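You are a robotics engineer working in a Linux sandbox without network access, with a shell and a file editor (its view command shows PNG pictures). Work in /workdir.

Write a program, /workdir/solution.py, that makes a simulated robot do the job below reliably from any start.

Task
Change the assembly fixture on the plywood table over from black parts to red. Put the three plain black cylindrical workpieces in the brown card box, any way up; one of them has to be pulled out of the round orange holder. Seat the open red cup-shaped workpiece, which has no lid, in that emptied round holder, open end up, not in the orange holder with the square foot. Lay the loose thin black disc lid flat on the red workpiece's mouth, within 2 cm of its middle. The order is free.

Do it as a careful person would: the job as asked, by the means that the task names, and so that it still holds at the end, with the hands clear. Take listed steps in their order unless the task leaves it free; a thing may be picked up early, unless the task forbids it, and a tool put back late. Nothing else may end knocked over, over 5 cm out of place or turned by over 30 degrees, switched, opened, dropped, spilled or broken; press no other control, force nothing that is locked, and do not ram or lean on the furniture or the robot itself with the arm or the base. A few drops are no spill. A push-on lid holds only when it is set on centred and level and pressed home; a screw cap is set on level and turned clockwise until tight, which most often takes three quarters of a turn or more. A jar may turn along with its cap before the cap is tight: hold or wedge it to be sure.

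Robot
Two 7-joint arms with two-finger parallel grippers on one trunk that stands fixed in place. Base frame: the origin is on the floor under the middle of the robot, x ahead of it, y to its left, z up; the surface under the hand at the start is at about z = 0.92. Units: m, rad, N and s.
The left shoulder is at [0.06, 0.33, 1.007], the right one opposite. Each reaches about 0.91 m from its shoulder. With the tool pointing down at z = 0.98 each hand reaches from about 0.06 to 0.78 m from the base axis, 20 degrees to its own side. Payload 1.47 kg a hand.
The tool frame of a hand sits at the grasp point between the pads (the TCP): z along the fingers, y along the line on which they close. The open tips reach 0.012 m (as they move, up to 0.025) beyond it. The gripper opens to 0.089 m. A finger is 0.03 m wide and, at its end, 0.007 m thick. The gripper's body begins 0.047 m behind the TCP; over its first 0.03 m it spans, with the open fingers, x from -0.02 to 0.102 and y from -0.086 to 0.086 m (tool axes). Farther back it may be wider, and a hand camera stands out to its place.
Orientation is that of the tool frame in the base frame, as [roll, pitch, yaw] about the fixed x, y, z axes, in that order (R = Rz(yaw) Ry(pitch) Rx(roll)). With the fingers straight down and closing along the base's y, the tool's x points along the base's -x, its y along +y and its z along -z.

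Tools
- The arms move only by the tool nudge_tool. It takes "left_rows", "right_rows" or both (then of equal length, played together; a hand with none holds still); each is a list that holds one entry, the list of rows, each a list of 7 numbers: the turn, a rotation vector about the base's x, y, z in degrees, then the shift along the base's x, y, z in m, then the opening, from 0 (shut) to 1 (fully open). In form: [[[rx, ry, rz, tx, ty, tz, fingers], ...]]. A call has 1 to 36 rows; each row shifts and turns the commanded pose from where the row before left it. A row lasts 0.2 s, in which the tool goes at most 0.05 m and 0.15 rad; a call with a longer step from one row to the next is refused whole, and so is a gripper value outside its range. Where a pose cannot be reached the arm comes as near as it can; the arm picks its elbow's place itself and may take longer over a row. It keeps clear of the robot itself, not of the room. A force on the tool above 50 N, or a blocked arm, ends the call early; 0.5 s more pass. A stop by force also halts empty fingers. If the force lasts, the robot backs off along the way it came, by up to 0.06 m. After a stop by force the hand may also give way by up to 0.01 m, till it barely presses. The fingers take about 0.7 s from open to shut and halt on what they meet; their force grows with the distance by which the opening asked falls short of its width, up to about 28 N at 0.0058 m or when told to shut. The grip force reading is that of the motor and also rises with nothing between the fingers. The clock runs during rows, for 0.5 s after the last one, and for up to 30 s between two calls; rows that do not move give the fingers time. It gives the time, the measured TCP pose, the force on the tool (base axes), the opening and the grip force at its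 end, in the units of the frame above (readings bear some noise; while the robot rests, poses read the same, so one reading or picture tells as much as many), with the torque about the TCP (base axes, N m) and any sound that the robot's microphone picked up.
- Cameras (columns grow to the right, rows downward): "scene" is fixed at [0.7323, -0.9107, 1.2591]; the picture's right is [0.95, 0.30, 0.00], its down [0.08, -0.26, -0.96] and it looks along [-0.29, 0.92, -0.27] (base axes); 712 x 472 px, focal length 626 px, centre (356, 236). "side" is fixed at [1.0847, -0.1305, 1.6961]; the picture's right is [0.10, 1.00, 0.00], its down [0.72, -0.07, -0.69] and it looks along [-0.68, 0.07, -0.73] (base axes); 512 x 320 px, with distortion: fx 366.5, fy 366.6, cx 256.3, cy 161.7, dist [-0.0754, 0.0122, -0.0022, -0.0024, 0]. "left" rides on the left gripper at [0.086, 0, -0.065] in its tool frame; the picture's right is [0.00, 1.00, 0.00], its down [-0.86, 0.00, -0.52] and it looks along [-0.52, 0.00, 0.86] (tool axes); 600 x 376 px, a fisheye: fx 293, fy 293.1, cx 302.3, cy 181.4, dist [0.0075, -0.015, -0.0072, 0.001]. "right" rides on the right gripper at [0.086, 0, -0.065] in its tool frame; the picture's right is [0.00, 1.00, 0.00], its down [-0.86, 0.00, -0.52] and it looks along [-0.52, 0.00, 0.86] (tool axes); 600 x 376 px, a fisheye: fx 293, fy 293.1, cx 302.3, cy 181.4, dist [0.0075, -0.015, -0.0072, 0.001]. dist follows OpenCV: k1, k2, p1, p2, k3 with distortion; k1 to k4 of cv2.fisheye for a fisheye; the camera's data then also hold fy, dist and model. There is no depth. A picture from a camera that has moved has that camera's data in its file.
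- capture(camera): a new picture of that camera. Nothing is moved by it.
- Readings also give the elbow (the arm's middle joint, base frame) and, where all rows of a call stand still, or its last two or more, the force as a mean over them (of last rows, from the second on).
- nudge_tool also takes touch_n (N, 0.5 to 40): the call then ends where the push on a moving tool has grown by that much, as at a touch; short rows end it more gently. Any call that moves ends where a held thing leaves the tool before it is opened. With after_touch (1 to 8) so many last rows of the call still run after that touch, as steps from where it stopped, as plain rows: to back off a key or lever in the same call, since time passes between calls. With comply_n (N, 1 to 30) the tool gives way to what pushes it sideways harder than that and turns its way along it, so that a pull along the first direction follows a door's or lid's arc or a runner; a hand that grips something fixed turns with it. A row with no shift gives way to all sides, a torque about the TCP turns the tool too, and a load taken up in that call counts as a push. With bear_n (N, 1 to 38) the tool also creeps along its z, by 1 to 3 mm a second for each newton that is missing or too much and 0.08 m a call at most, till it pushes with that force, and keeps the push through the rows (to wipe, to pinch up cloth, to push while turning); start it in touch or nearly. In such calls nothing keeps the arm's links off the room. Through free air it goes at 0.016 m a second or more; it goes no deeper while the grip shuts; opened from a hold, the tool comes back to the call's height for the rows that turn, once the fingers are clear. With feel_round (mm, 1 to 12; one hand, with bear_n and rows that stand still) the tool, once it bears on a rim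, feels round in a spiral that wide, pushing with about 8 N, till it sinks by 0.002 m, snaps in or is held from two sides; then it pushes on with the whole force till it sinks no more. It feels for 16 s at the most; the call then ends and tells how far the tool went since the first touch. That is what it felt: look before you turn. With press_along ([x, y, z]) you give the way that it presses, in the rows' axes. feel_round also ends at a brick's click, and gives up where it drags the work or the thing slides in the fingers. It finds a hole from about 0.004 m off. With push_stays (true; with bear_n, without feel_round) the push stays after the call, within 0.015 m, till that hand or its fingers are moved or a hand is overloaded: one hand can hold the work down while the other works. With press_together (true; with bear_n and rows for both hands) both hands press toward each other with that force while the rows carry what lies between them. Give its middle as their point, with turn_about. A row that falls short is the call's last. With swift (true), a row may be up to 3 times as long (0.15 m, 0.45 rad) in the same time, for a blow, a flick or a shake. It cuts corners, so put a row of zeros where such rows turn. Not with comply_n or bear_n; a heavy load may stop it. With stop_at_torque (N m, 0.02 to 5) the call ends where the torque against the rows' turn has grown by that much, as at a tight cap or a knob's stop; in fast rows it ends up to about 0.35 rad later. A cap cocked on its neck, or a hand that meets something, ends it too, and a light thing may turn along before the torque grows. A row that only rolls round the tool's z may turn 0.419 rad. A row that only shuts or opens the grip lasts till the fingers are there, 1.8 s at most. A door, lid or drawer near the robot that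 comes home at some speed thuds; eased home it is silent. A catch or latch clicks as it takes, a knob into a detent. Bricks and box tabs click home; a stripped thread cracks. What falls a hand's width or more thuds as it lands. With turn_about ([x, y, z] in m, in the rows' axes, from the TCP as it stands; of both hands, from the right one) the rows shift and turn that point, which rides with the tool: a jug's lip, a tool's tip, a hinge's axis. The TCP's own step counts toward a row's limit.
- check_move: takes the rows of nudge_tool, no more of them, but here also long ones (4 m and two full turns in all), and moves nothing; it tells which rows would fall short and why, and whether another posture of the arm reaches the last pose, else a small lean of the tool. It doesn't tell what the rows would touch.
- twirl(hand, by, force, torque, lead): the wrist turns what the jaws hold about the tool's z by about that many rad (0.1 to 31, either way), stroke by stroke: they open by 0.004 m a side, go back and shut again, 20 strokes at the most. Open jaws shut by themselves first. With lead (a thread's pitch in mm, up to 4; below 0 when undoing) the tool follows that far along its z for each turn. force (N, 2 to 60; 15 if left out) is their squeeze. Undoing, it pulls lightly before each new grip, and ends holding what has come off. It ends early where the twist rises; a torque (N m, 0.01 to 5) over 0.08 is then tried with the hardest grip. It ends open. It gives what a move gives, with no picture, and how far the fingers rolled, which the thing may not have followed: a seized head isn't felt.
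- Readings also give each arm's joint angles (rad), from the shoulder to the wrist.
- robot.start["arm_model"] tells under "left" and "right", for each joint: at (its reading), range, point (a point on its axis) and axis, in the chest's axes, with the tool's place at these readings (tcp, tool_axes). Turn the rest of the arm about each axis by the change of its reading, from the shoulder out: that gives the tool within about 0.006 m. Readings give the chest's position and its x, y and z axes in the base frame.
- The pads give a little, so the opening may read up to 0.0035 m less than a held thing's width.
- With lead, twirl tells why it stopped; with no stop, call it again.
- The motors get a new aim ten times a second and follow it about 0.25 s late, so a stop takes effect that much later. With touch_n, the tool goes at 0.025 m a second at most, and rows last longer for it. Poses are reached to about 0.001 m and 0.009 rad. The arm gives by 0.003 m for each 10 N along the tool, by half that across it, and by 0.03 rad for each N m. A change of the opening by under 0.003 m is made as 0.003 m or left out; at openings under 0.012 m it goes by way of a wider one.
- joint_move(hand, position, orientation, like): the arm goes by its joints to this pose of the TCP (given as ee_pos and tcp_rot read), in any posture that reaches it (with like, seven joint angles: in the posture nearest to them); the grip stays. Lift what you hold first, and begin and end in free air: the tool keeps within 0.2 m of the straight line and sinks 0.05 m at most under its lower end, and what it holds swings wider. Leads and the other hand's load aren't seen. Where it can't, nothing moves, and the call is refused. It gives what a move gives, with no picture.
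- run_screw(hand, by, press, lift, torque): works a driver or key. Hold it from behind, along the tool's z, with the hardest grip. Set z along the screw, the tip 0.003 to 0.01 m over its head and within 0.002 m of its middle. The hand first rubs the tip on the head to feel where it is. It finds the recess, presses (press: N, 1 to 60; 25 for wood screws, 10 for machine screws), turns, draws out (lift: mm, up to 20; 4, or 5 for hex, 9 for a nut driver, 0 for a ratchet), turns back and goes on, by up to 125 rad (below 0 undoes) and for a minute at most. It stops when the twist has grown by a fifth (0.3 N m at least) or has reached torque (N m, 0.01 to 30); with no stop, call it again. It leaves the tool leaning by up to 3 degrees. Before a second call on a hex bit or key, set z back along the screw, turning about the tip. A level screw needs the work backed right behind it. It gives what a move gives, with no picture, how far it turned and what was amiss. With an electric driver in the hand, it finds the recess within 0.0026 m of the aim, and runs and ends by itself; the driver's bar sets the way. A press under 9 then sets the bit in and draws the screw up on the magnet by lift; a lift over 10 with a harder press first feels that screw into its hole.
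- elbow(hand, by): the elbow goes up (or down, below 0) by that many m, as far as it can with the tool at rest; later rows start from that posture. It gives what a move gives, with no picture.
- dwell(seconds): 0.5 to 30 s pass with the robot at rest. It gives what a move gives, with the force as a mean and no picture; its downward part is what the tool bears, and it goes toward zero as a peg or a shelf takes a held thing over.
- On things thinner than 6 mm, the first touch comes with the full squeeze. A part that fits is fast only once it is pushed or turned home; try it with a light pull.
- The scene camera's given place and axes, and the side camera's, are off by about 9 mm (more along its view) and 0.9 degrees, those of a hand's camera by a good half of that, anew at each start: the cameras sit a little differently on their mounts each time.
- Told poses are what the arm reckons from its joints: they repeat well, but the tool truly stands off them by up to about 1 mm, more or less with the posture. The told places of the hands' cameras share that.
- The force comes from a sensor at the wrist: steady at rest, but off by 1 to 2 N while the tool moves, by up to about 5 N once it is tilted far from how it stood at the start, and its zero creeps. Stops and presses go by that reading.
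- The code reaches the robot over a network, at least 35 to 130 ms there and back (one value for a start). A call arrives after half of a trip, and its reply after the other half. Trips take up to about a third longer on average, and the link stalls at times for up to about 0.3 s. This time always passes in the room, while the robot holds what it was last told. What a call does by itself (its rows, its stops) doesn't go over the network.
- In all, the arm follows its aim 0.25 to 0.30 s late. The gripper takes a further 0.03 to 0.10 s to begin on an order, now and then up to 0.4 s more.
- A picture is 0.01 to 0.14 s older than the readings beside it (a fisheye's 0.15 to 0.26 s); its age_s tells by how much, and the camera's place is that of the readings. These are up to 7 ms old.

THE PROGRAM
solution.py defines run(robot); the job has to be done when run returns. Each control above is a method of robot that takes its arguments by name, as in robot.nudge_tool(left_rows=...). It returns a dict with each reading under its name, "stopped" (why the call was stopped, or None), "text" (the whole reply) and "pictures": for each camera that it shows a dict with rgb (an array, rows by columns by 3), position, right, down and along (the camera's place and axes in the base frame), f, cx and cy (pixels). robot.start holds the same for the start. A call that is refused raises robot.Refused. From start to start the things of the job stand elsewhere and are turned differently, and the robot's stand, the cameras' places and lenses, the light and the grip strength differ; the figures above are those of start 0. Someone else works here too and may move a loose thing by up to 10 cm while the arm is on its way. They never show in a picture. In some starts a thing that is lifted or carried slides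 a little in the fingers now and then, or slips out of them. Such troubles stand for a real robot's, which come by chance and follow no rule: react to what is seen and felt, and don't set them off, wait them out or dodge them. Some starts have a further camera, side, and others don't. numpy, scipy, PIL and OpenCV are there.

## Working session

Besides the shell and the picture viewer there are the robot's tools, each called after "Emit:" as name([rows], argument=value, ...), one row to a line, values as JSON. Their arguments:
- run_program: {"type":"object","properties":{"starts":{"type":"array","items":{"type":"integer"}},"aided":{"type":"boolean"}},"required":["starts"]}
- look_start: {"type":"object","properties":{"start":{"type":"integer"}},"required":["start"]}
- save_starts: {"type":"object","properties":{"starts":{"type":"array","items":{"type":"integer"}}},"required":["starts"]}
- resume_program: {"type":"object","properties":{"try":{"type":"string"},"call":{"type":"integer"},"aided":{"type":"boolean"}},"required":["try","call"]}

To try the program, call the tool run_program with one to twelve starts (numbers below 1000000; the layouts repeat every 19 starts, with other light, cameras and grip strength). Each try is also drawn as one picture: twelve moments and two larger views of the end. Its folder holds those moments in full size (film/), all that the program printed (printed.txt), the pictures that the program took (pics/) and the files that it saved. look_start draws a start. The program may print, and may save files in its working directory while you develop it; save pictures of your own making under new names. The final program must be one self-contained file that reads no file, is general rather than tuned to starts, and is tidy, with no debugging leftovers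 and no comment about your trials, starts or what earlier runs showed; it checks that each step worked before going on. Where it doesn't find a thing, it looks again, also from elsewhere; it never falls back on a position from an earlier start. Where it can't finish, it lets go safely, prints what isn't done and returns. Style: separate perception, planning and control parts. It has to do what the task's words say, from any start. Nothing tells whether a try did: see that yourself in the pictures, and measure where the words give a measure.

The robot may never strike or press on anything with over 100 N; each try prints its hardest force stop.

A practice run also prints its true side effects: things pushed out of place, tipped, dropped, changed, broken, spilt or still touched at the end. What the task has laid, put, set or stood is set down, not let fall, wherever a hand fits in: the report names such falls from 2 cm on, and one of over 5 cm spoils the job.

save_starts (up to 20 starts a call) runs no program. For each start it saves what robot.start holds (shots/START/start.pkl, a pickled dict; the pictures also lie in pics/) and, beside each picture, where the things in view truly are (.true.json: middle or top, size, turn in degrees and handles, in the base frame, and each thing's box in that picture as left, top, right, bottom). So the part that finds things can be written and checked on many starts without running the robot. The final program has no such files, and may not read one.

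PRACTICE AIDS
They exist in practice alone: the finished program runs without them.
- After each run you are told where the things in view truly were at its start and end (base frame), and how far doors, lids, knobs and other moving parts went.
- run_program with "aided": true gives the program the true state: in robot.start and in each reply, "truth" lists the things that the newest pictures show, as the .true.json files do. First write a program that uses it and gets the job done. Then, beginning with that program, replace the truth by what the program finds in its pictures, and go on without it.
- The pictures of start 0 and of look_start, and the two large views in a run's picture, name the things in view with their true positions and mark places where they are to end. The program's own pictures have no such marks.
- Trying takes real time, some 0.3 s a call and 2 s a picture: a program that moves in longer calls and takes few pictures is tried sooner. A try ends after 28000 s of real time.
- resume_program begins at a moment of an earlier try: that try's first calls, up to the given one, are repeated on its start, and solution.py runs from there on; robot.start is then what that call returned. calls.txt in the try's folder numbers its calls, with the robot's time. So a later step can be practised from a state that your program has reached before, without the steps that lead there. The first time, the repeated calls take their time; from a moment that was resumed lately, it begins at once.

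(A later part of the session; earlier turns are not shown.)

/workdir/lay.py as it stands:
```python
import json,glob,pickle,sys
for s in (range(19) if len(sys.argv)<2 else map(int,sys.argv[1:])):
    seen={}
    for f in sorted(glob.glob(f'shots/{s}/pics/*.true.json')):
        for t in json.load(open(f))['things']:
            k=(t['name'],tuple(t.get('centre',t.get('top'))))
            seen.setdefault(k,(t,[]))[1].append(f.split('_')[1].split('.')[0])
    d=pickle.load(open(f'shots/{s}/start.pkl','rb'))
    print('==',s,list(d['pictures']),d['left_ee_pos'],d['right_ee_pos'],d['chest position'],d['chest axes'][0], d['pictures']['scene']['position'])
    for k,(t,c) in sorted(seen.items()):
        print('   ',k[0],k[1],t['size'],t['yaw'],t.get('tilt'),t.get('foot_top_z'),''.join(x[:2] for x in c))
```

```bash
cd /workdir && sed -i "s/t\['size'\],t\['yaw'\]/t.get('size'),t.get('yaw')/" lay.py && python3 lay.py 13 14 15 16 17 18; cat shots/13/pics/000_left.true.json
```

```text
== 13 ['scene', 'right', 'left', 'side'] [0.3803, 0.0944, 1.1783] [0.3487, -0.1796, 1.2035] [0.0002, -0.0, 1.0071] [1.0, 0.0, 0.0] [0.7956 0.6531 1.374 ]
    card box (0.545, -0.312, 0.922) [0.11, 0.09] 21.0 None None leriscsi
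    card box (0.545, -0.312, 0.95) [0.12, 0.1, 0.06] 21.0 0 [0.92, 0.98] leriscsi
    fixture board (0.569, -0.076, 0.923) [0.374, 0.222, 0.006] 0.0 0 [0.92, 0.926] leriscsi
    lid magazine (0.717, -0.05, 0.978) [0.072, 0.072, 0.104] 3.0 0 [0.926, 1.03] leriscsi
    round holder (0.645, -0.168, 0.932) [0.041, 0.041] 0.0 None None leriscsi
    round holder (0.645, -0.168, 0.949) [0.052, 0.052, 0.046] 4.0 0 [0.926, 0.972] leriscsi
    shallow ramp block (0.531, -0.15, 0.942) [0.058, 0.05, 0.033] 140.0 0 [0.926, 0.959] leriscsi
    steep ramp block (0.422, -0.069, 0.944) [0.062, 0.052, 0.036] -52.0 0 [0.926, 0.962] leriscsi
    teach pendant lower button (0.749, 0.219, 0.967) None None None None leriscsi
    workpiece (0.373, 0.196, 0.933) [0.04, 0.04, 0.025] 0.0 180 [0.92, 0.945] leriscsi
    workpiece (0.399, 0.16, 0.933) [0.04, 0.04, 0.025] 50.0 180 [0.92, 0.945] leriscsi
    workpiece (0.645, -0.168, 0.944) [0.04, 0.04, 0.025] 0.0 180 [0.932, 0.957] leriscsi
    workpiece (0.65, 0.196, 0.932) [0.04, 0.04, 0.025] 34.0 0 [0.92, 0.945] leriscsi
    workpiece lid (0.532, -0.146, 0.953) [0.04, 0.04, 0.007] 140.0 19 [0.943, 0.963] leriscsi
== 14 ['scene', 'right', 'left', 'side'] [0.3145, 0.0609, 1.2429] [0.3393, -0.1956, 1.1671] [0.0, -0.0, 1.007] [1.0, 0.0, 0.0] [ 0.427  -0.9054  1.2963]
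    card box (0.595, -0.312, 0.922) [0.11, 0.09] 21.0 None None leriscsi
    card box (0.595, -0.312, 0.95) [0.12, 0.1, 0.06] 21.0 0 [0.92, 0.98] leriscsi
    fixture board (0.619, -0.076, 0.923) [0.374, 0.222, 0.006] 0.0 0 [0.92, 0.926] leriscsi
    round holder (0.695, -0.168, 0.932) [0.041, 0.041] 0.0 None None leriscsi
    round holder (0.695, -0.168, 0.949) [0.052, 0.052, 0.046] 4.0 0 [0.926, 0.972] leriscsi
    shallow ramp block (0.581, -0.15, 0.942) [0.058, 0.05, 0.033] 140.0 0 [0.926, 0.959] leriscsi
    steep ramp block (0.472, -0.069, 0.944) [0.062, 0.052, 0.036] -52.0 0 [0.926, 0.962] leriscsi
    workpiece (0.423, 0.196, 0.933) [0.04, 0.04, 0.025] 0.0 180 [0.92, 0.945] leriscsi
    workpiece (0.449, 0.16, 0.933) [0.04, 0.04, 0.025] 50.0 180 [0.92, 0.945] leriscsi
    workpiece (0.669, 0.193, 0.932) [0.04, 0.04, 0.025] 101.0 0 [0.92, 0.945] leriscsi
    workpiece (0.695, -0.168, 0.944) [0.04, 0.04, 0.025] 0.0 180 [0.932, 0.957] leriscsi
    workpiece lid (0.582, -0.146, 0.953) [0.04, 0.04, 0.007] 140.0 19 [0.943, 0.963] leriscsi
== 15 ['scene', 'right', 'left', 'side'] [0.3798, 0.0951, 1.1805] [0.3294, -0.212, 1.2573] [0.0002, 0.0001, 1.0071] [1.0, 0.0, 0.0] [ 0.8605 -0.8218  1.2242]
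    card box (0.595, -0.362, 0.922) [0.11, 0.09] 21.0 None None leriscsi
    card box (0.595, -0.362, 0.95) [0.12, 0.1, 0.06] 21.0 0 [0.92, 0.98] leriscsi
    fixture board (0.619, -0.126, 0.923) [0.374, 0.222, 0.006] 0.0 0 [0.92, 0.926] leriscsi
    round holder (0.695, -0.218, 0.932) [0.041, 0.041] 0.0 None None leriscsi
    shallow ramp block (0.581, -0.2, 0.942) [0.058, 0.05, 0.033] 140.0 0 [0.926, 0.959] leriscsi
    steep ramp block (0.472, -0.119, 0.944) [0.062, 0.052, 0.036] -52.0 0 [0.926, 0.962] leriscsi
    workpiece (0.423, 0.146, 0.933) [0.04, 0.04, 0.025] 0.0 180 [0.92, 0.945] leriscsi
    workpiece (0.449, 0.11, 0.933) [0.04, 0.04, 0.025] 50.0 180 [0.92, 0.945] leriscsi
    workpiece (0.496, 0.182, 0.932) [0.04, 0.04, 0.025] -34.0 0 [0.92, 0.945] leriscsi
    workpiece (0.695, -0.218, 0.944) [0.04, 0.04, 0.025] 0.0 180 [0.932, 0.957] leriscsi
    workpiece lid (0.582, -0.196, 0.953) [0.04, 0.04, 0.007] 140.0 19 [0.943, 0.963] leriscsi
== 16 ['scene', 'right', 'left', 'side'] [0.3805, 0.0923, 1.2031] [0.3404, -0.1938, 1.2501] [0.0001, -0.0001, 1.0071] [1.0, 0.0, 0.0] [0.254  0.7509 1.2741]
    card box (0.545, -0.312, 0.922) [0.11, 0.09] 21.0 None None leriscsi
    card box (0.545, -0.312, 0.95) [0.12, 0.1, 0.06] 21.0 0 [0.92, 0.98] leriscsi
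    fixture board (0.569, -0.076, 0.923) [0.374, 0.222, 0.006] 0.0 0 [0.92, 0.926] leriscsi
    lid magazine (0.717, -0.05, 0.978) [0.072, 0.072, 0.104] 3.0 0 [0.926, 1.03] leriscsi
    round holder (0.645, -0.168, 0.932) [0.041, 0.041] 0.0 None None leriscsi
    round holder (0.645, -0.168, 0.949) [0.052, 0.052, 0.046] 4.0 0 [0.926, 0.972] leriscsi
    shallow ramp block (0.531, -0.15, 0.942) [0.058, 0.05, 0.033] 140.0 0 [0.926, 0.959] leriscsi
    steep ramp block (0.422, -0.069, 0.944) [0.062, 0.052, 0.036] -52.0 0 [0.926, 0.962] leriscsi
    workpiece (0.373, 0.196, 0.933) [0.04, 0.04, 0.025] 0.0 180 [0.92, 0.945] leriscsi
    workpiece (0.399, 0.16, 0.933) [0.04, 0.04, 0.025] 50.0 180 [0.92, 0.945] leriscsi
    workpiece (0.645, -0.168, 0.944) [0.04, 0.04, 0.025] 0.0 180 [0.932, 0.957] leriscsi
    workpiece (0.668, 0.166, 0.932) [0.04, 0.04, 0.025] 54.0 0 [0.92, 0.945] leriscsi
    workpiece lid (0.532, -0.146, 0.953) [0.04, 0.04, 0.007] 140.0 19 [0.943, 0.963] leriscsi
== 17 ['scene', 'right', 'left', 'side'] [0.374, 0.1165, 1.1849] [0.352, -0.1722, 1.1858] [-0.0, 0.0001, 1.0071] [1.0, 0.0, 0.0] [ 1.231  -0.2876  1.3803]
    card box (0.595, -0.312, 0.922) [0.11, 0.09] 21.0 None None leriscsi
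    card box (0.595, -0.312, 0.95) [0.12, 0.1, 0.06] 21.0 0 [0.92, 0.98] leriscsi
    fixture board (0.619, -0.076, 0.923) [0.374, 0.222, 0.006] 0.0 0 [0.92, 0.926] leriscsi
    round holder (0.695, -0.168, 0.932) [0.041, 0.041] 0.0 None None leriscsi
    round holder (0.695, -0.168, 0.949) [0.052, 0.052, 0.046] 4.0 0 [0.926, 0.972] leriscsi
    shallow ramp block (0.581, -0.15, 0.942) [0.058, 0.05, 0.033] 140.0 0 [0.926, 0.959] leriscsi
    steep ramp block (0.472, -0.069, 0.944) [0.062, 0.052, 0.036] -52.0 0 [0.926, 0.962] leriscsi
    workpiece (0.423, 0.196, 0.933) [0.04, 0.04, 0.025] 0.0 180 [0.92, 0.945] leriscsi
    workpiece (0.449, 0.16, 0.933) [0.04, 0.04, 0.025] 50.0 180 [0.92, 0.945] leriscsi
    workpiece (0.596, 0.361, 0.932) [0.04, 0.04, 0.025] 35.0 0 [0.92, 0.945] leriscsi
    workpiece (0.695, -0.168, 0.944) [0.04, 0.04, 0.025] 0.0 180 [0.932, 0.957] leriscsi
    workpiece lid (0.582, -0.146, 0.953) [0.04, 0.04, 0.007] 140.0 19 [0.943, 0.963] leriscsi
== 18 ['scene', 'right', 'left', 'side'] [0.379, 0.099, 1.2045] [0.3397, -0.1945, 1.1663] [-0.0, 0.0001, 1.0071] [1.0, 0.0, 0.0] [ 1.4166 -0.647   1.5806]
    card box (0.595, -0.362, 0.922) [0.11, 0.09] 21.0 None None leriscsi
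    card box (0.595, -0.362, 0.95) [0.12, 0.1, 0.06] 21.0 0 [0.92, 0.98] leriscsi
    fixture board (0.619, -0.126, 0.923) [0.374, 0.222, 0.006] 0.0 0 [0.92, 0.926] leriscsi
    round holder (0.695, -0.218, 0.932) [0.041, 0.041] 0.0 None None leriscsi
    round holder (0.695, -0.218, 0.949) [0.052, 0.052, 0.046] 4.0 0 [0.926, 0.972] leriscsi
    shallow ramp block (0.581, -0.2, 0.942) [0.058, 0.05, 0.033] 140.0 0 [0.926, 0.959] leriscsi
    steep ramp block (0.472, -0.119, 0.944) [0.062, 0.052, 0.036] -52.0 0 [0.926, 0.962] leriscsi
    workpiece (0.423, 0.146, 0.933) [0.04, 0.04, 0.025] 0.0 180 [0.92, 0.945] leriscsi
    workpiece (0.449, 0.11, 0.933) [0.04, 0.04, 0.025] 50.0 180 [0.92, 0.945] leriscsi
    workpiece (0.547, 0.126, 0.932) [0.04, 0.04, 0.025] 135.0 0 [0.92, 0.945] leriscsi
    workpiece (0.695, -0.218, 0.944) [0.04, 0.04, 0.025] 0.0 180 [0.932, 0.957] leriscsi
    workpiece lid (0.582, -0.196, 0.953) [0.04, 0.04, 0.007] 140.0 19 [0.943, 0.963] leriscsi
{"time_s": 0.0, "things": [{"name": "workpiece", "centre": [0.373, 0.196, 0.933], "size": [0.04, 0.04, 0.025], "yaw": 0.0, "tilt": 180, "foot_top_z": [0.92, 0.945], "box": [374, 77, 416, 118]}, {"name": "card box", "top": [0.545, -0.312, 0.922], "size": [0.11, 0.09], "yaw": 21.0}, {"name": "workpiece", "centre": [0.399, 0.16, 0.933], "size": [0.04, 0.04, 0.025], "yaw": 50.0, "tilt": 180, "foot_top_z": [0.92, 0.945], "box": [343, 97, 383, 139]}, {"name": "workpiece", "centre": [0.645, -0.168, 0.944], "size": [0.04, 0.04, 0.025], "yaw": 0.0, "tilt": 180, "foot_top_z": [0.932, 0.957], "box": [135, 252, 159, 280]}, {"name": "workpiece", "centre": [0.65, 0.196, 0.932], "size": [0.04, 0.04, 0.025], "yaw": 34.0, "tilt": 0, "foot_top_z": [0.92, 0.945], "box": [354, 256, 382, 284]}, {"name": "round holder", "top": [0.645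, -0.168, 0.932], "size": [0.041, 0.041], "yaw": 0.0}, {"name": "workpiece lid", "centre": [0.532, -0.146, 0.953], "size": [0.04, 0.04, 0.007], "yaw": 140.0, "tilt": 19, "foot_top_z": [0.943, 0.963], "box": [123, 206, 149, 232]}, {"name": "steep ramp block", "centre": [0.422, -0.069, 0.944], "size": [0.062, 0.052, 0.036], "yaw": -52.0, "tilt": 0, "foot_top_z": [0.926, 0.962], "box": [141, 105, 203, 170]}, {"name": "shallow ramp block", "centre": [0.531, -0.15, 0.942], "size": [0.058, 0.05, 0.033], "yaw": 140.0, "tilt": 0, "foot_top_z": [0.926, 0.959], "box": [113, 185, 163, 240]}, {"name": "card box", "centre": [0.545, -0.312, 0.95], "size": [0.12, 0.1, 0.06], "yaw": 21.0, "tilt": 0, "foot_top_z": [0.92, 0.98], "box": [27, 171, 112, 267]}, {"name": "fixture board", "centre": [0.569, -0.076, 0.923], "size": [0.374, 0.222, 0.006], "yaw": 0.0, "tilt": 0, "foot_top_z": [0.92, 0.926], "box": [114, 101, 268, 305]}, {"name": "round holder", "centre": [0.645, -0.168, 0.949], "size": [0.052, 0.052, 0.046], "yaw": 4.0, "tilt": 0, "foot_top_z": [0.926, 0.972], "box": [127, 247, 163, 286]}, {"name": "lid magazine", "centre": [0.717, -0.05, 0.978], "size": [0.072, 0.072, 0.104], "yaw": 3.0, "tilt": 0, "foot_top_z": [0.926, 1.03], "box": [191, 276, 249, 349]}, {"name": "teach pendant lower button", "centre": [0.749, 0.219, 0.967], "handles": [[0.749, 0.219, 0.969]], "moves": "slides", "axis": [0.0, 0.0, -1.0], "now": -0.0, "shut_open": [0.0, 0.003]}]}
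```

```bash
cd /workdir && mkdir -p my && python3 -c "
import cv2,numpy as np
for c in ['right','left','scene','side']:
    im=cv2.imread(f'shots/0/pics/000_{c}.png')
    cv2.imwrite(f'my/s0_{c}.png',cv2.resize(im,None,fx=2.4,fy=2.4,interpolation=cv2.INTER_CUBIC))
"
```

```text
(no output)
```

View /workdir/my/s0_right.png

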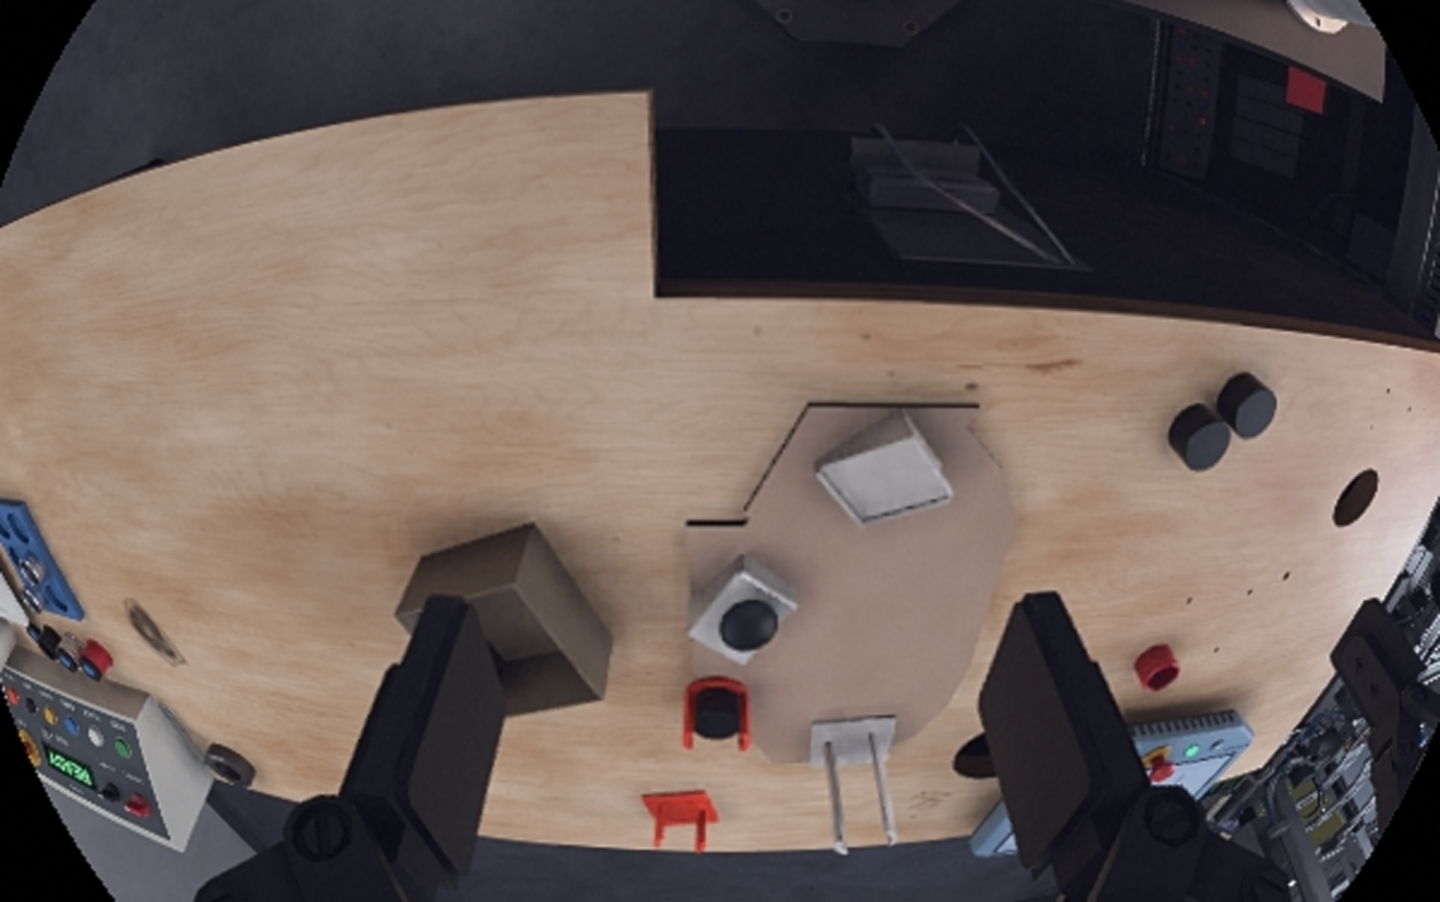

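View /workdir/my/s0_scene.png

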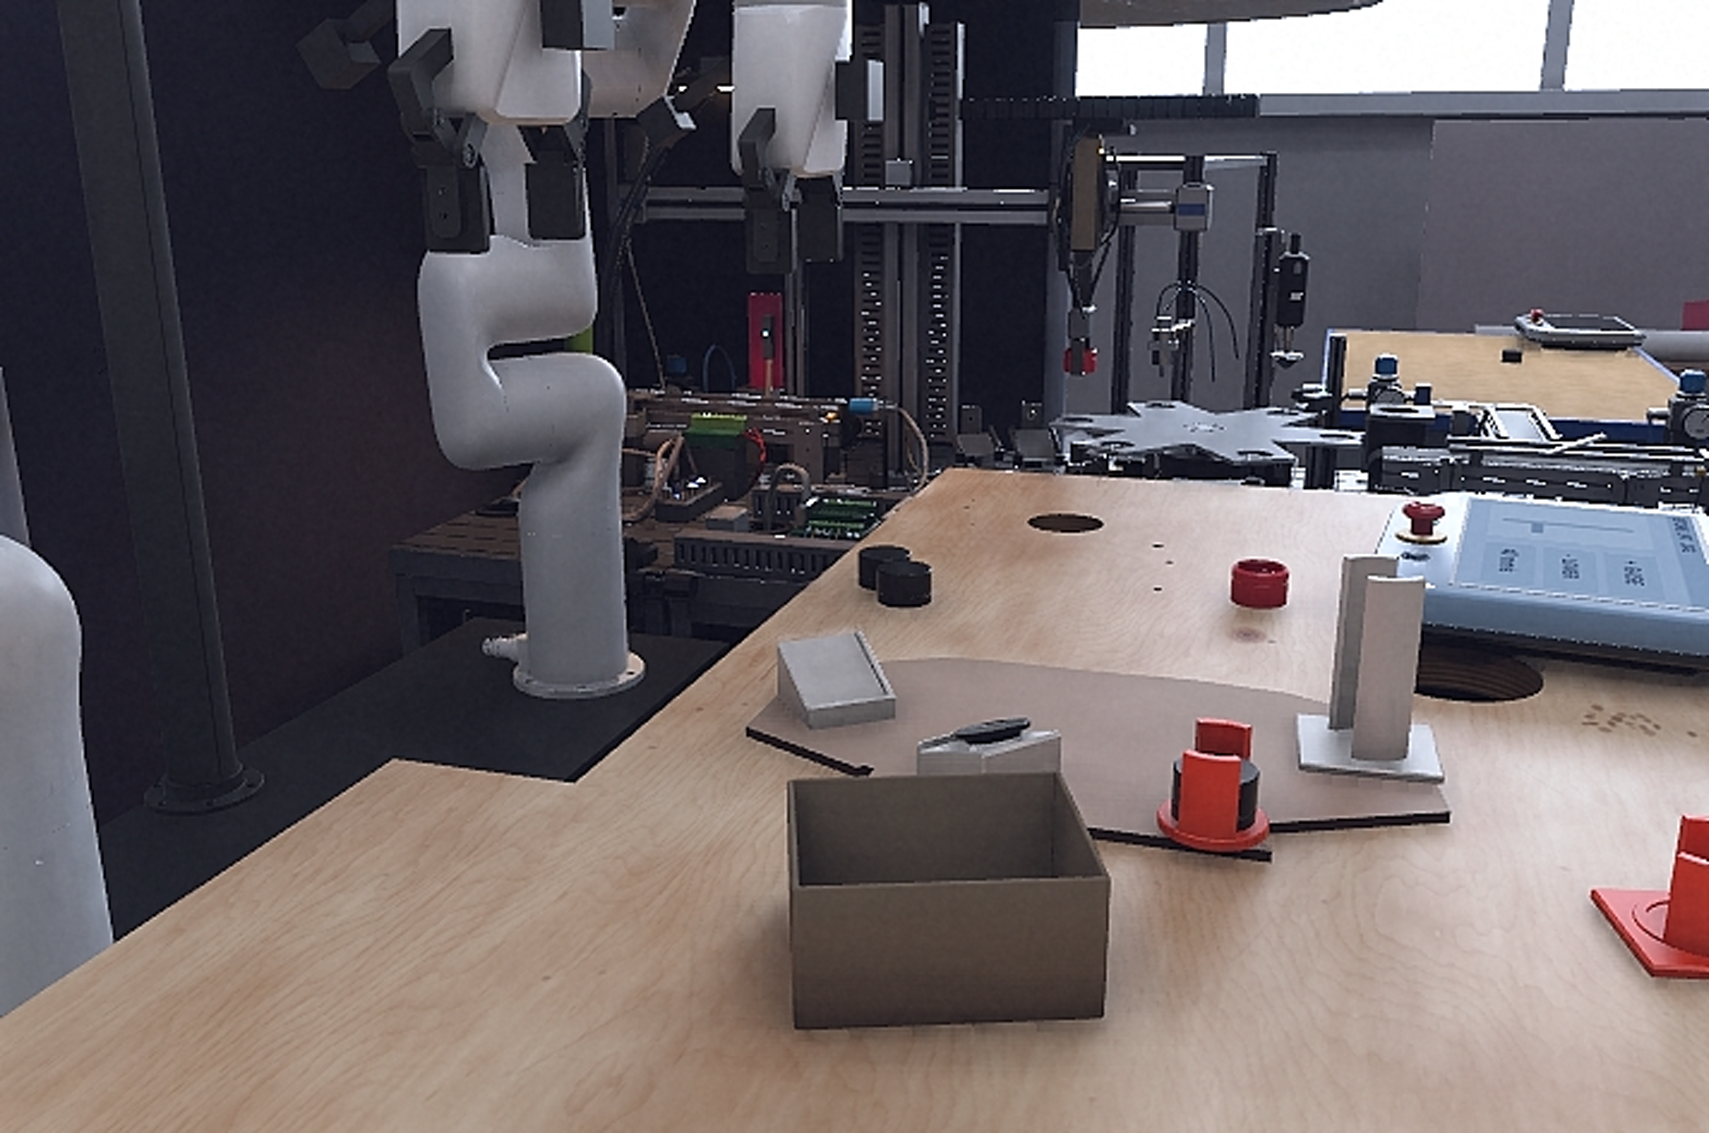

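```bash
cd /workdir && cat > explib.py <<'E'
import numpy as np, time, pickle
from scipy.spatial.transform import Rotation as Rot
DOWN=np.diag([-1.,1,-1])
def Rz(d): return Rot.from_euler('z',d,degrees=True).as_matrix()
class A:
    def __init__(s,robot,hand):
        s.r=robot; s.h=hand; s.last=robot.start; s.g=1.0
    @property
    def p(s): return np.array(s.last[s.h+'_ee_pos'])
    @property
    def R(s): return Rot.from_euler('xyz',s.last[s.h+'_tcp_rot']).as_matrix()
    def call(s,rows,**k):
        for i in range(0,len(rows),36):
            s.last=s.r.nudge_tool(**{s.h+'_rows':[rows[i:i+36]]},**k)
            if s.last['stopped']: print('STOP',s.last['stopped']); break
        return s.last
    def go(s,p=None,R=None,g=None,step=0.04,**k):
        p=s.p if p is None else np.array(p); R=s.R if R is None else R
        if g is not None: s.g=g
        d=p-s.p; w=Rot.from_matrix(R@s.R.T).as_rotvec()
        n=int(max(1,np.ceil(np.linalg.norm(d)/step),np.ceil(np.linalg.norm(w)/0.14)))
        return s.call([[*map(float,np.degrees(w)/n),*map(float,d/n),s.g]]*n,**k)
    def spin(s,deg):
        n=int(np.ceil(abs(deg)/20))
        return s.call([[0,0,deg/n,0,0,0,s.g]]*n)
    def grip(s,g,n=4):
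        s.g=g
        return s.call([[0,0,0,0,0,0,g]]*n)
    def show(s,tag=''):
        l=s.last;h=s.h
        print(tag,'t',l['t'],l[h+'_ee_pos'],l[h+'_tcp_rot'],'F',l[h+'_ft_force'],'T',l[h+'_ft_torque'],'gap',l[h+'_finger_gap'],l[h+'_grip_force'],'q',l[h+'_joint angles'])
E
cat explib.py > solution.py; cat >> solution.py <<'E'
def run(robot):
    a=A(robot,'right')
    a.go([0.5,-0.25,1.12]); a.show(); print(a.last['text']); print(a.last.keys(), a.last['pictures'].keys())
    c=robot.capture(camera='right'); print(c.keys(), c['text'])
    a.go([0.60,-0.218,1.03],DOWN); a.show(); robot.capture(camera='right')
    a.go([0.68,-0.218,1.02],DOWN); a.show(); robot.capture(camera='right')
    a.go([0.56,-0.2,1.0],DOWN); a.show(); robot.capture(camera='right')
    a.go([0.58,-0.2,1.06],DOWN)
    a.spin(-130); a.show()
    a.go([0.582,-0.196,1.0]); a.show(); robot.capture(camera='right')
    a.spin(-90); a.show(); robot.capture(camera='right')
    a.go([0.582,-0.196,1.06]); a.spin(-46); a.show()
    a.go([0.695,-0.218,1.06]); a.show(); robot.capture(camera='right')
    a.go([0.695,-0.218,1.0]); a.show(); robot.capture(camera='right')
    print(robot.check_move(right_rows=[[[0,0,0,0.1,0,0,1]]])['text'])
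    b=A(robot,'left')
    b.go([0.68,0.182,1.08]); b.go([0.68,0.182,0.99]);b.show(); robot.capture(camera='left')
E
```

```text
(no output)
```

Emit:
run_program(starts=[0], aided=true)

```text
start 0: the program ran to its end; ended at 23 s after 24 calls; force stops 0; side effects: lid ramp doesn't lie flat; picture: runs/002_start0/film.png
truly, at the start (base frame, m): workpiece middle [0.423, 0.146, 0.933], turned 0.0 degrees; card box top [0.595, -0.362, 0.922], turned 21.0 degrees; workpiece middle [0.449, 0.11, 0.933], turned 50.0 degrees; workpiece middle [0.695, -0.218, 0.944], turned 0.0 degrees; workpiece middle [0.696, 0.182, 0.932], turned -99.0 degrees; round holder top [0.695, -0.218, 0.932], turned 0.0 degrees; workpiece lid middle [0.582, -0.196, 0.953], turned 140.0 degrees; steep ramp block middle [0.472, -0.119, 0.944], turned -52.0 degrees; shallow ramp block middle [0.581, -0.2, 0.942], turned 140.0 degrees; fixture board middle [0.619, -0.126, 0.923], turned 0.0 degrees; card box middle [0.595, -0.362, 0.95], turned 21.0 degrees
truly, at the end (base frame, m): workpiece middle [0.423, 0.146, 0.933], turned 0.0 degrees; card box top [0.595, -0.362, 0.922], turned 21.0 degrees; workpiece middle [0.449, 0.11, 0.933], turned 50.0 degrees; workpiece middle [0.695, -0.218, 0.944], turned 0.0 degrees; workpiece middle [0.696, 0.182, 0.932], turned -99.0 degrees; round holder top [0.695, -0.218, 0.932], turned 0.0 degrees; workpiece lid middle [0.582, -0.196, 0.953], turned 140.0 degrees; round holder middle [0.695, -0.218, 0.949], turned 4.0 degrees; teach pendant lower button middle [0.799, 0.169, 0.967], slid to -0.0 (shut 0.0, open 0.003); shallow ramp block middle [0.581, -0.2, 0.942], turned 140.0 degrees; teach pendant stop button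 middle [0.805, 0.221, 0.981], slid to 0.0 (shut 0.0, open 0.008); lid magazine middle [0.767, -0.1, 0.978], turned 3.0 degrees; fixture board middle [0.619, -0.126, 0.923], turned 0.0 degrees; teach pendant power button middle [0.811, 0.273, 0.967], slid to -0.0 (shut 0.0, open 0.003); card box middle [0.595, -0.362, 0.95], turned 21.0 degrees; teach pendant raise button middle [0.815, 0.313, 0.967], slid to -0.0 (shut 0.0, open 0.003)
truly, parts that move: teach pendant lower button slides from 0 (shut) to 3 (open) mm: -0 at the start, -0 to -0 on the way, -0 at the end; teach pendant stop button slides from 0 (shut) to 8 (open) mm: 0 at the start, 0 to 0 on the way, 0 at the end; teach pendant power button slides from 0 (shut) to 3 (open) mm: -0 at the start, -0 to -0 on the way, -0 at the end; teach pendant raise button slides from 0 (shut) to 3 (open) mm: -0 at the start, -0 to -0 on the way, -0 at the end
, -0.873]
chest position: [0.0, 0.0, 1.007]
chest axes: [[1.0, 0.0, 0.0], [0.0, 1.0, -0.0001], [0.0, 0.0001, 1.0]]
dict_keys(['stopped', 'text', 't', 'left_ee_pos', 'left_tcp_rot', 'left_ft_force', 'left_ft_torque', 'left_finger_gap', 'left_grip_force', 'left_joint angles', 'left_elbow', 'right_ee_pos', 'right_tcp_rot', 'right_ft_force', 'right_ft_torque', 'right_finger_gap', 'right_grip_force', 'right_joint angles', 'right_elbow', "right joints allow a turn about the tool's z of", 'chest position', 'chest axes', 'truth', 'pictures']) dict_keys([])
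dict_keys(['stopped', 'text', 'taken', 'truth', 'pictures']) taken
 t 3.9 [0.6004, -0.2172, 1.0305] [-3.142, 0.0, 3.141] F [-0.5, 0.4, -0.1] T [-0.07, -0.08, 0.0] gap 0.0889 0.0 q [0.738, 0.307, -0.639, 1.534, 0.185, 1.363, -3.058]
 t 5.3 [0.6796, -0.218, 1.0197] [-3.142, -0.002, 3.14] F [-0.6, 0.1, -0.1] T [-0.02, -0.1, 0.0] gap 0.0889 0.1 q [0.393, 0.607, -0.356, 1.079, 0.201, 1.489, -3.061]
 t 7.5 [0.5607, -0.2001, 0.9999] [-3.142, 0.0, 3.14] F [-0.1, 0.2, 0.3] T [-0.03, -0.02, 0.0] gap 0.0889 0.2 q [0.565, 0.147, -0.335, 1.777, 0.052, 1.225, -2.923]
 t 10.6 [0.5803, -0.2006, 1.0596] [-3.138, 0.005, 0.875] F [0.2, 0.6, 0.3] T [-0.09, 0.03, 0.0] gap 0.0889 0.1 q [0.721, 0.236, -0.557, 1.518, 0.124, 1.429, -0.716]
 t 11.6 [0.5817, -0.1956, 1.0008] [-3.138, 0.005, 0.878] F [-0.2, 0.7, 0.7] T [-0.11, -0.03, 0.0] gap 0.0889 0.1 q [0.721, 0.25, -0.532, 1.669, 0.133, 1.265, -0.719]
 t 13.3 [0.5813, -0.1954, 0.9997] [-3.14, 0.004, -0.695] F [-0.2, -0.3, 0.0] T [0.04, -0.02, 0.0] gap 0.0889 0.0 q [0.887, 0.274, -0.728, 1.679, 0.194, 1.262, 0.813]
 t 15.7 [0.5819, -0.1964, 1.0612] [-3.138, 0.004, -1.496] F [-0.4, 0.2, 0.2] T [-0.04, -0.07, -0.01] gap 0.0889 0.0 q [0.962, 0.291, -0.855, 1.511, 0.223, 1.436, 1.595]
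 t 17.7 [0.6944, -0.2174, 1.0604] [-3.138, 0.004, -1.496] F [0.0, 0.2, 0.0] T [-0.03, -0.01, 0.0] gap 0.0889 0.1 q [0.431, 0.822, -0.702, 0.672, 0.506, 1.752, 1.506]
 t 18.8 [0.6954, -0.2183, 1.0003] [-3.138, 0.004, -1.496] F [0.3, 0.5, 0.6] T [-0.09, 0.02, 0.01] gap 0.0889 0.0 q [0.56, 0.75, -0.724, 1.016, 0.475, 1.52, 1.457]
right hand would fall short: row 1 (row 1: the arm is stretched; short by 0.065 m and 0.0 rad; no clear posture reaches the last pose from here; it does with the tool turned by [0.035, -0.524, 0.0] rad about the base axes)
 t 23.3 [0.6792, 0.1815, 0.9894] [3.14, -0.002, -3.14] F [-0.2, 0.0, -0.6] T [-0.01, -0.02, 0.01] gap 0.0889 0.0 q [0.321, 0.613, -0.136, 1.127, 0.079, 1.408, -2.944]
```

```bash
cd /workdir && ls runs/002_start0 runs/002_start0/pics; head -30 runs/002_start0/printed.txt; cat runs/002_start0/calls.txt | cut -c1-200 | head -10
cat > mont.py <<'E'
import sys,cv2,numpy as np
# mont.py out scale x0 y0 x1 y1 cols files...
out,sc=sys.argv[1],float(sys.argv[2]); x0,y0,x1,y1,cols=map(int,sys.argv[3:8])
ims=[]
for f in sys.argv[8:]:
    im=cv2.resize(cv2.imread(f)[y0:y1,x0:x1],None,fx=sc,fy=sc,interpolation=cv2.INTER_CUBIC if sc>1 else cv2.INTER_AREA)
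    cv2.putText(im,f.replace('runs/','').replace('pics/','').replace('.png',''),(3,12),0,0.4,(0,255,255),1)
    ims.append(im)
while len(ims)%cols: ims.append(ims[0]*0)
cv2.imwrite(out,np.vstack([np.hstack(ims[i:i+cols]) for i in range(0,len(ims),cols)]))
E
```

```text
runs/002_start0:
calls.txt
film
film.png
pics
printed.txt
solution.py

runs/002_start0/pics:
000_left.json
000_left.png
000_right.json
000_right.png
000_scene.json
000_scene.png
000_side.json
000_side.png
002_right.json
002_right.png
004_right.json
004_right.png
007_right.json
007_right.png
009_right.json
009_right.png
014_right.json
014_right.png
016_right.json
016_right.png
021_right.json
021_right.png
023_right.json
023_right.png
028_left.json
028_left.png
 t 1.7 [0.4997, -0.2508, 1.1199] [-3.142, -0.002, 3.141] F [-0.4, 0.7, 0.7] T [-0.09, -0.05, 0.0] gap 0.0889 0.0 q [1.251, -0.173, -0.967, 1.702, -0.141, 1.539, -2.843]
t: 1.7
left_ee_pos: [0.3864, 0.063, 1.1741]
left_tcp_rot: [3.14, 0.0, -3.14]
left_ft_force: [0.0, 0.2, 0.0]
left_ft_torque: [-0.02, 0.01, -0.01]
left_finger_gap: 0.0889
left_grip_force: 0.0
left_joint angles: [0.625, -0.127, 0.054, 1.581, 0.007, 1.688, -2.461]
left_elbow: [0.07, 0.3189, 1.3039]
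right_ee_pos: [0.4997, -0.2508, 1.1199]
right_tcp_rot: [-3.142, -0.002, 3.141]
right_ft_force: [-0.4, 0.7, 0.7]
right_ft_torque: [-0.09, -0.05, 0.0]
right_finger_gap: 0.0889
right_grip_force: 0.0
right_joint angles: [1.251, -0.173, -0.967, 1.702, -0.141, 1.539, -2.843]
right_elbow: [0.0939, -0.363, 1.3008]
right joints allow a turn about the tool's z of: [5.934, -0.873]
chest position: [0.0, 0.0, 1.007]
chest axes: [[1.0, 0.0, 0.0], [0.0, 1.0, -0.0001], [0.0, 0.0001, 1.0]]
dict_keys(['stopped', 'text', 't', 'left_ee_pos', 'left_tcp_rot', 'left_ft_force', 'left_ft_torque', 'left_finger_gap', 'left_grip_force', 'left_joint angles', 'left_elbow', 'right_ee_pos', 'right_tcp_rot', 'right_ft_force', 'right_ft_torque', 'right_finger_gap', 'right_grip_force', 'right_joint angles', 'right_elbow', "right joints allow a turn about the tool's z of", 'chest position', 'chest axes', 'truth', 'pictures']) dict_keys([])
dict_keys(['stopped', 'text', 'taken', 'truth', 'pictures']) taken
 t 3.9 [0.6004, -0.2172, 1.0305] [-3.142, 0.0, 3.141] F [-0.5, 0.4, -0.1] T [-0.07, -0.08, 0.0] gap 0.0889 0.0 q [0.738, 0.307, -0.639, 1.534, 0.185, 1.363, -3.058]
 t 5.3 [0.6796, -0.218, 1.0197] [-3.142, -0.002, 3.14] F [-0.6, 0.1, -0.1] T [-0.02, -0.1, 0.0] gap 0.0889 0.1 q [0.393, 0.607, -0.356, 1.079, 0.201, 1.489, -3.061]
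 t 7.5 [0.5607, -0.2001, 0.9999] [-3.142, 0.0, 3.14] F [-0.1, 0.2, 0.3] T [-0.03, -0.02, 0.0] gap 0.0889 0.2 q [0.565, 0.147, -0.335, 1.777, 0.052, 1.225, -2.923]
 t 10.6 [0.5803, -0.2006, 1.0596] [-3.138, 0.005, 0.875] F [0.2, 0.6, 0.3] T [-0.09, 0.03, 0.0] gap 0.0889 0.1 q [0.721, 0.236, -0.557, 1.518, 0.124, 1.429, -0.716]
 t 11.6 [0.5817, -0.1956, 1.0008] [-3.138, 0.005, 0.878] F [-0.2, 0.7, 0.7] T [-0.11, -0.03, 0.0] gap 0.0889 0.1 q [0.721, 0.25, -0.532, 1.669, 0.133, 1.265, -0.719]
 t 13.3 [0.5813, -0.1954, 0.9997] [-3.14, 0.004, -0.695] F [-0.2, -0.3, 0.0] T [0.04, -0.02, 0.0] gap 0.0889 0.0 q [0.887, 0.274, -0.728, 1.679, 0.194, 1.262, 0.813]
 t 15.7 [0.5819, -0.1964, 1.0612] [-3.138, 0.004, -1.496] F [-0.4, 0.2, 0.2] T [-0.04, -0.07, -0.01] gap 0.0889 0.0 q [0.962, 0.291, -0.855, 1.511, 0.223, 1.436, 1.595]
1 1.7 s nudge_tool
2 1.8 s capture
3 3.9 s nudge_tool
4 4.0 s capture
5 5.3 s nudge_tool
6 5.3 s capture
7 7.5 s nudge_tool
8 7.5 s capture
9 8.7 s nudge_tool
10 10.6 s nudge_tool
```

```bash
cd /workdir && P=runs/002_start0/pics; python3 mont.py my/m.png 2.5 190 60 410 280 3 $P/007_right.png $P/009_right.png $P/014_right.png $P/016_right.png $P/023_right.png $P/028_left.png
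```

```text
(no output)
```

View /workdir/my/m.png

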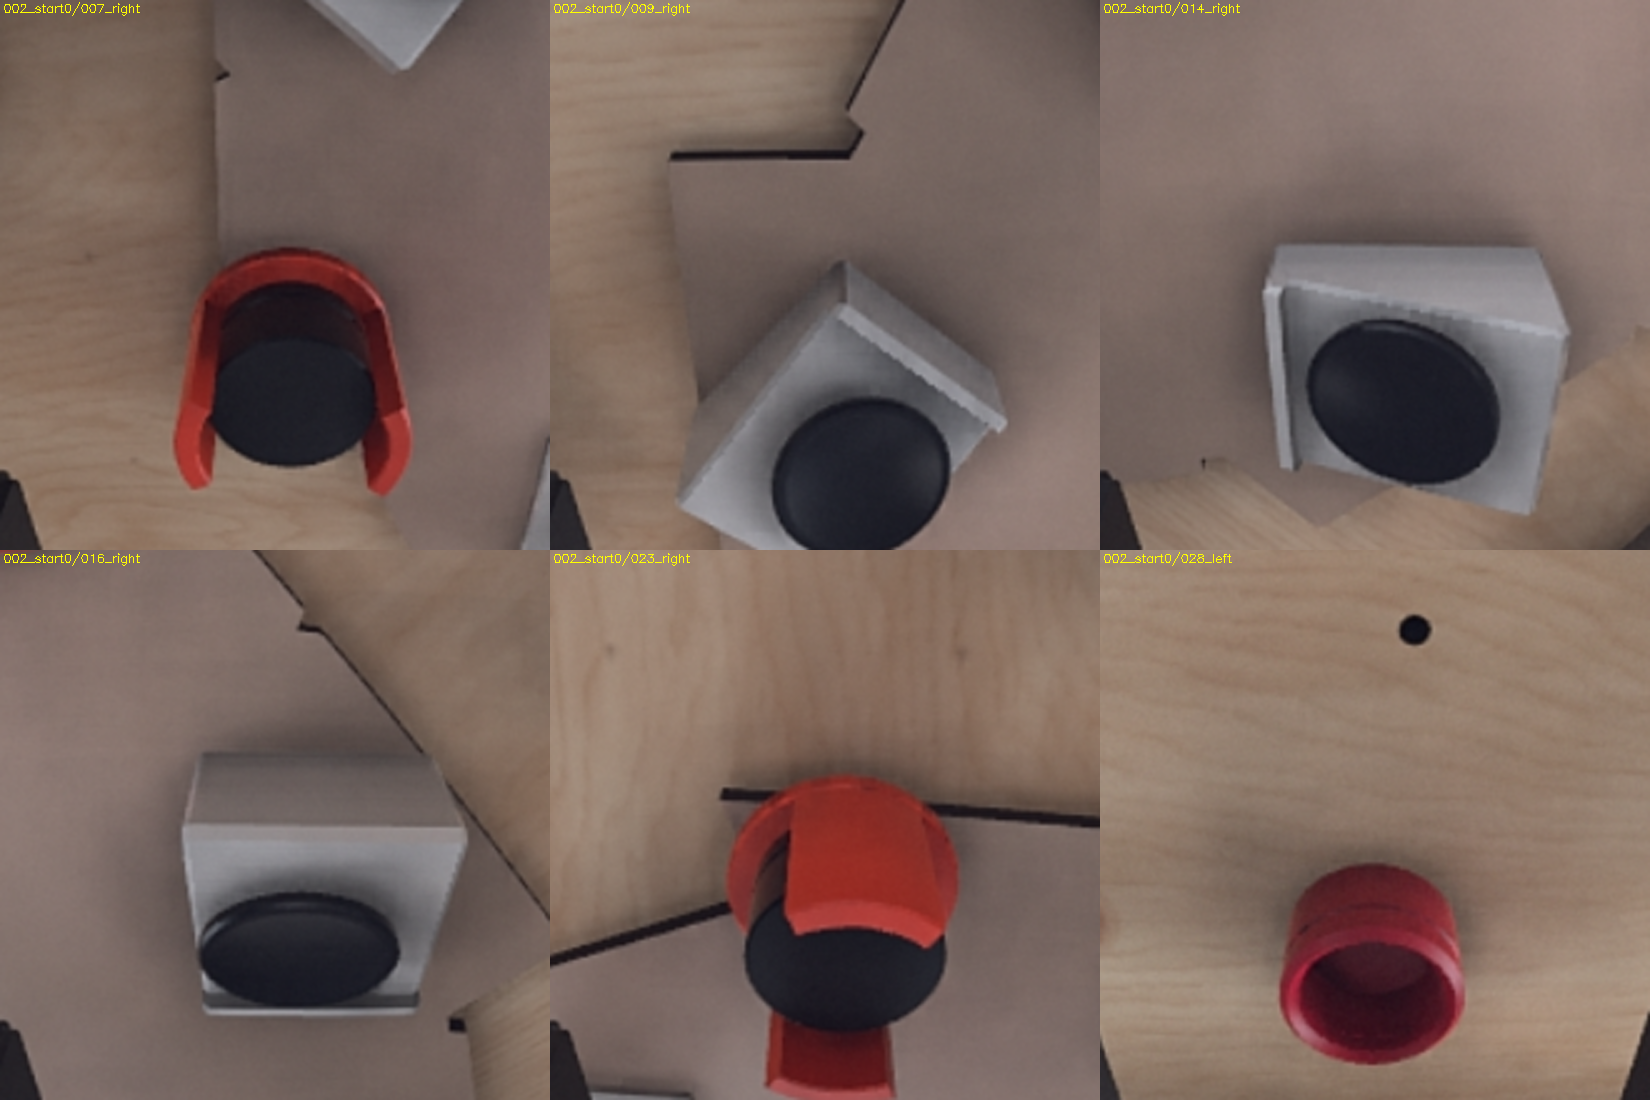

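```bash
cd /workdir && cat explib.py > solution.py; cat >> solution.py <<'E'
def run(robot):
    a=A(robot,'right')
    a.go([0.55,-0.58,1.08],DOWN)
    a.spin(-73)
    R=Rz(-73)@DOWN
    for g in [1,0.8,0.65,0.55,0.45,0.2,0.0]:
        a.go([0.62,-0.58,0.955],R,g=g); a.grip(g)
        a.go([0.62,-0.58,0.92],R,step=0.002,touch_n=3); a.show('touch %.2f'%g)
        robot.capture(camera='scene'); robot.capture(camera='right')
    a.go([0.62,-0.58,1.06],R,g=0.7)
    a.go([0.62,-0.3,1.06],R)
    a.spin(-272+73)
    R=Rz(-272)@DOWN
    a.go([0.695,-0.218,1.02],R);a.go([0.695,-0.218,1.02],R); a.show()
    a.go([0.695,-0.218,0.963],R,touch_n=5); a.show('down')
    robot.capture(camera='right')
    a.grip(0.0); a.show('grip'); robot.capture(camera='right'); robot.capture(camera='scene')
    for d in [(0,0.001,0)]*2+[(0,-0.001,0)]*4+[(0,0.001,0)]*2+[(0.001,0,0)]*2+[(-0.001,0,0)]*4+[(0.001,0,0)]*2:
        a.call([[0,0,0,*d,0],[0]*7,[0]*7,[0]*7]); a.show(str(d))
    for i in range(10):
        a.call([[0,0,0,0,0,0.005,0],[0]*7,[0]*7,[0]*7]); a.show('up')
    robot.capture(camera='right'); c=robot.capture(camera='scene'); print(c['truth'])
E
```

```text
(no output)
```

Emit:
run_program(starts=[0], aided=true)

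```text
start 0: the program ran to its end; ended at 94 s after 75 calls; force stops 0; side effects: pot black is still touched; lid ramp doesn't lie flat; picture: runs/003_start0/film.png
truly, at the start (base frame, m): workpiece middle [0.423, 0.146, 0.933], turned 0.0 degrees; card box top [0.595, -0.362, 0.922], turned 21.0 degrees; workpiece middle [0.449, 0.11, 0.933], turned 50.0 degrees; workpiece middle [0.695, -0.218, 0.944], turned 0.0 degrees; workpiece middle [0.696, 0.182, 0.932], turned -99.0 degrees; round holder top [0.695, -0.218, 0.932], turned 0.0 degrees; workpiece lid middle [0.582, -0.196, 0.953], turned 140.0 degrees; steep ramp block middle [0.472, -0.119, 0.944], turned -52.0 degrees; shallow ramp block middle [0.581, -0.2, 0.942], turned 140.0 degrees; fixture board middle [0.619, -0.126, 0.923], turned 0.0 degrees; card box middle [0.595, -0.362, 0.95], turned 21.0 degrees
truly, at the end (base frame, m): workpiece middle [0.423, 0.146, 0.933], turned 0.0 degrees; card box top [0.595, -0.362, 0.922], turned 21.0 degrees; workpiece middle [0.449, 0.11, 0.933], turned 50.0 degrees; workpiece middle [0.694, -0.219, 0.994], turned 0.0 degrees; workpiece middle [0.696, 0.182, 0.932], turned -99.0 degrees; round holder top [0.695, -0.218, 0.932], turned -2.0 degrees; workpiece lid middle [0.582, -0.196, 0.953], turned 140.0 degrees; round holder middle [0.695, -0.218, 0.949], turned 2.0 degrees; shallow ramp block middle [0.581, -0.2, 0.942], turned 140.0 degrees; lid magazine middle [0.767, -0.1, 0.978], turned 3.0 degrees; fixture board middle [0.619, -0.126, 0.923], turned 0.0 degrees; card box middle [0.595, -0.362, 0.95], turned 21.0 degrees; square-footed holder middle [0.899, -0.255, 0.943], turned 12.0 degrees; steep ramp block middle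 [0.472, -0.119, 0.944], turned -52.0 degrees; teach pendant lower button middle [0.799, 0.169, 0.967], slid to -0.0 (shut 0.0, open 0.003)
truly, parts that move: teach pendant lower button slides from 0 (shut) to 3 (open) mm: -0 at the start, -0 to -0 on the way, -0 at the end
 27.7 q [2.897, -0.777, -2.332, 0.998, -0.534, 1.55, 2.016]
up t 92.4 [0.6945, -0.218, 1.0086] [-3.14, -0.002, -1.606] F [-0.3, 0.3, -0.2] T [-0.05, -0.04, 0.0] gap 0.0395 28.2 q [2.906, -0.778, -2.332, 0.977, -0.536, 1.567, 2.012]
up t 93.8 [0.6944, -0.2183, 1.0133] [-3.142, -0.002, -1.606] F [-0.4, 0.4, 0.2] T [-0.07, -0.07, 0.0] gap 0.0395 28.1 q [2.913, -0.782, -2.332, 0.958, -0.538, 1.583, 2.009]
[{'name': 'workpiece', 'centre': [0.423, 0.146, 0.933], 'size': [0.04, 0.04, 0.025], 'yaw': 0.0, 'tilt': 180, 'foot_top_z': [0.92, 0.945]}, {'name': 'card box', 'top': [0.595, -0.362, 0.922], 'size': [0.11, 0.09], 'yaw': 21.0}, {'name': 'workpiece', 'centre': [0.449, 0.11, 0.933], 'size': [0.04, 0.04, 0.025], 'yaw': 50.0, 'tilt': 180, 'foot_top_z': [0.92, 0.945]}, {'name': 'workpiece', 'centre': [0.694, -0.219, 0.994], 'size': [0.04, 0.04, 0.025], 'yaw': 0.0, 'tilt': 180, 'foot_top_z': [0.981, 1.006]}, {'name': 'workpiece', 'centre': [0.696, 0.182, 0.932], 'size': [0.04, 0.04, 0.025], 'yaw': -99.0, 'tilt': 0, 'foot_top_z': [0.92, 0.945]}, {'name': 'round holder', 'top': [0.695, -0.218, 0.932], 'size': [0.041, 0.041], 'yaw': -2.0}, {'name': 'workpiece lid', 'centre': [0.582, -0.196, 0.953], 'size': [0.04, 0.04, 0.007], 'yaw': 140.0, 'tilt': 19, 'foot_top_z': [0.943, 0.963]}, {'name': 'round holder', 'centre': [0.695, -0.218, 0.949], 'size': [0.052, 0.052, 0.046], 'yaw': 2.0, 'tilt': 0, 'foot_top_z': [0.926, 0.972]}, {'name': 'shallow ramp block', 'centre': [0.581, -0.2, 0.942], 'size': [0.058, 0.05,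 0.033], 'yaw': 140.0, 'tilt': 0, 'foot_top_z': [0.926, 0.959]}, {'name': 'lid magazine', 'centre': [0.767, -0.1, 0.978], 'size': [0.072, 0.072, 0.104], 'yaw': 3.0, 'tilt': 0, 'foot_top_z': [0.926, 1.03]}, {'name': 'fixture board', 'centre': [0.619, -0.126, 0.923], 'size': [0.374, 0.222, 0.006], 'yaw': 0.0, 'tilt': 0, 'foot_top_z': [0.92, 0.926]}, {'name': 'card box', 'centre': [0.595, -0.362, 0.95], 'size': [0.12, 0.1, 0.06], 'yaw': 21.0, 'tilt': 0, 'foot_top_z': [0.92, 0.98]}, {'name': 'square-footed holder', 'centre': [0.899, -0.255, 0.943], 'size': [0.066, 0.066, 0.046], 'yaw': 12.0, 'tilt': 0, 'foot_top_z': [0.92, 0.966]}, {'name': 'steep ramp block', 'centre': [0.472, -0.119, 0.944], 'size': [0.062, 0.052, 0.036], 'yaw': -52.0, 'tilt': 0, 'foot_top_z': [0.926, 0.962]}, {'name': 'teach pendant lower button', 'centre': [0.799, 0.169, 0.967], 'handles': [[0.799, 0.169, 0.969]], 'moves': 'slides', 'axis': [0.0, 0.0, -1.0], 'now': -0.0, 'shut_open': [0.0, 0.003]}]
```

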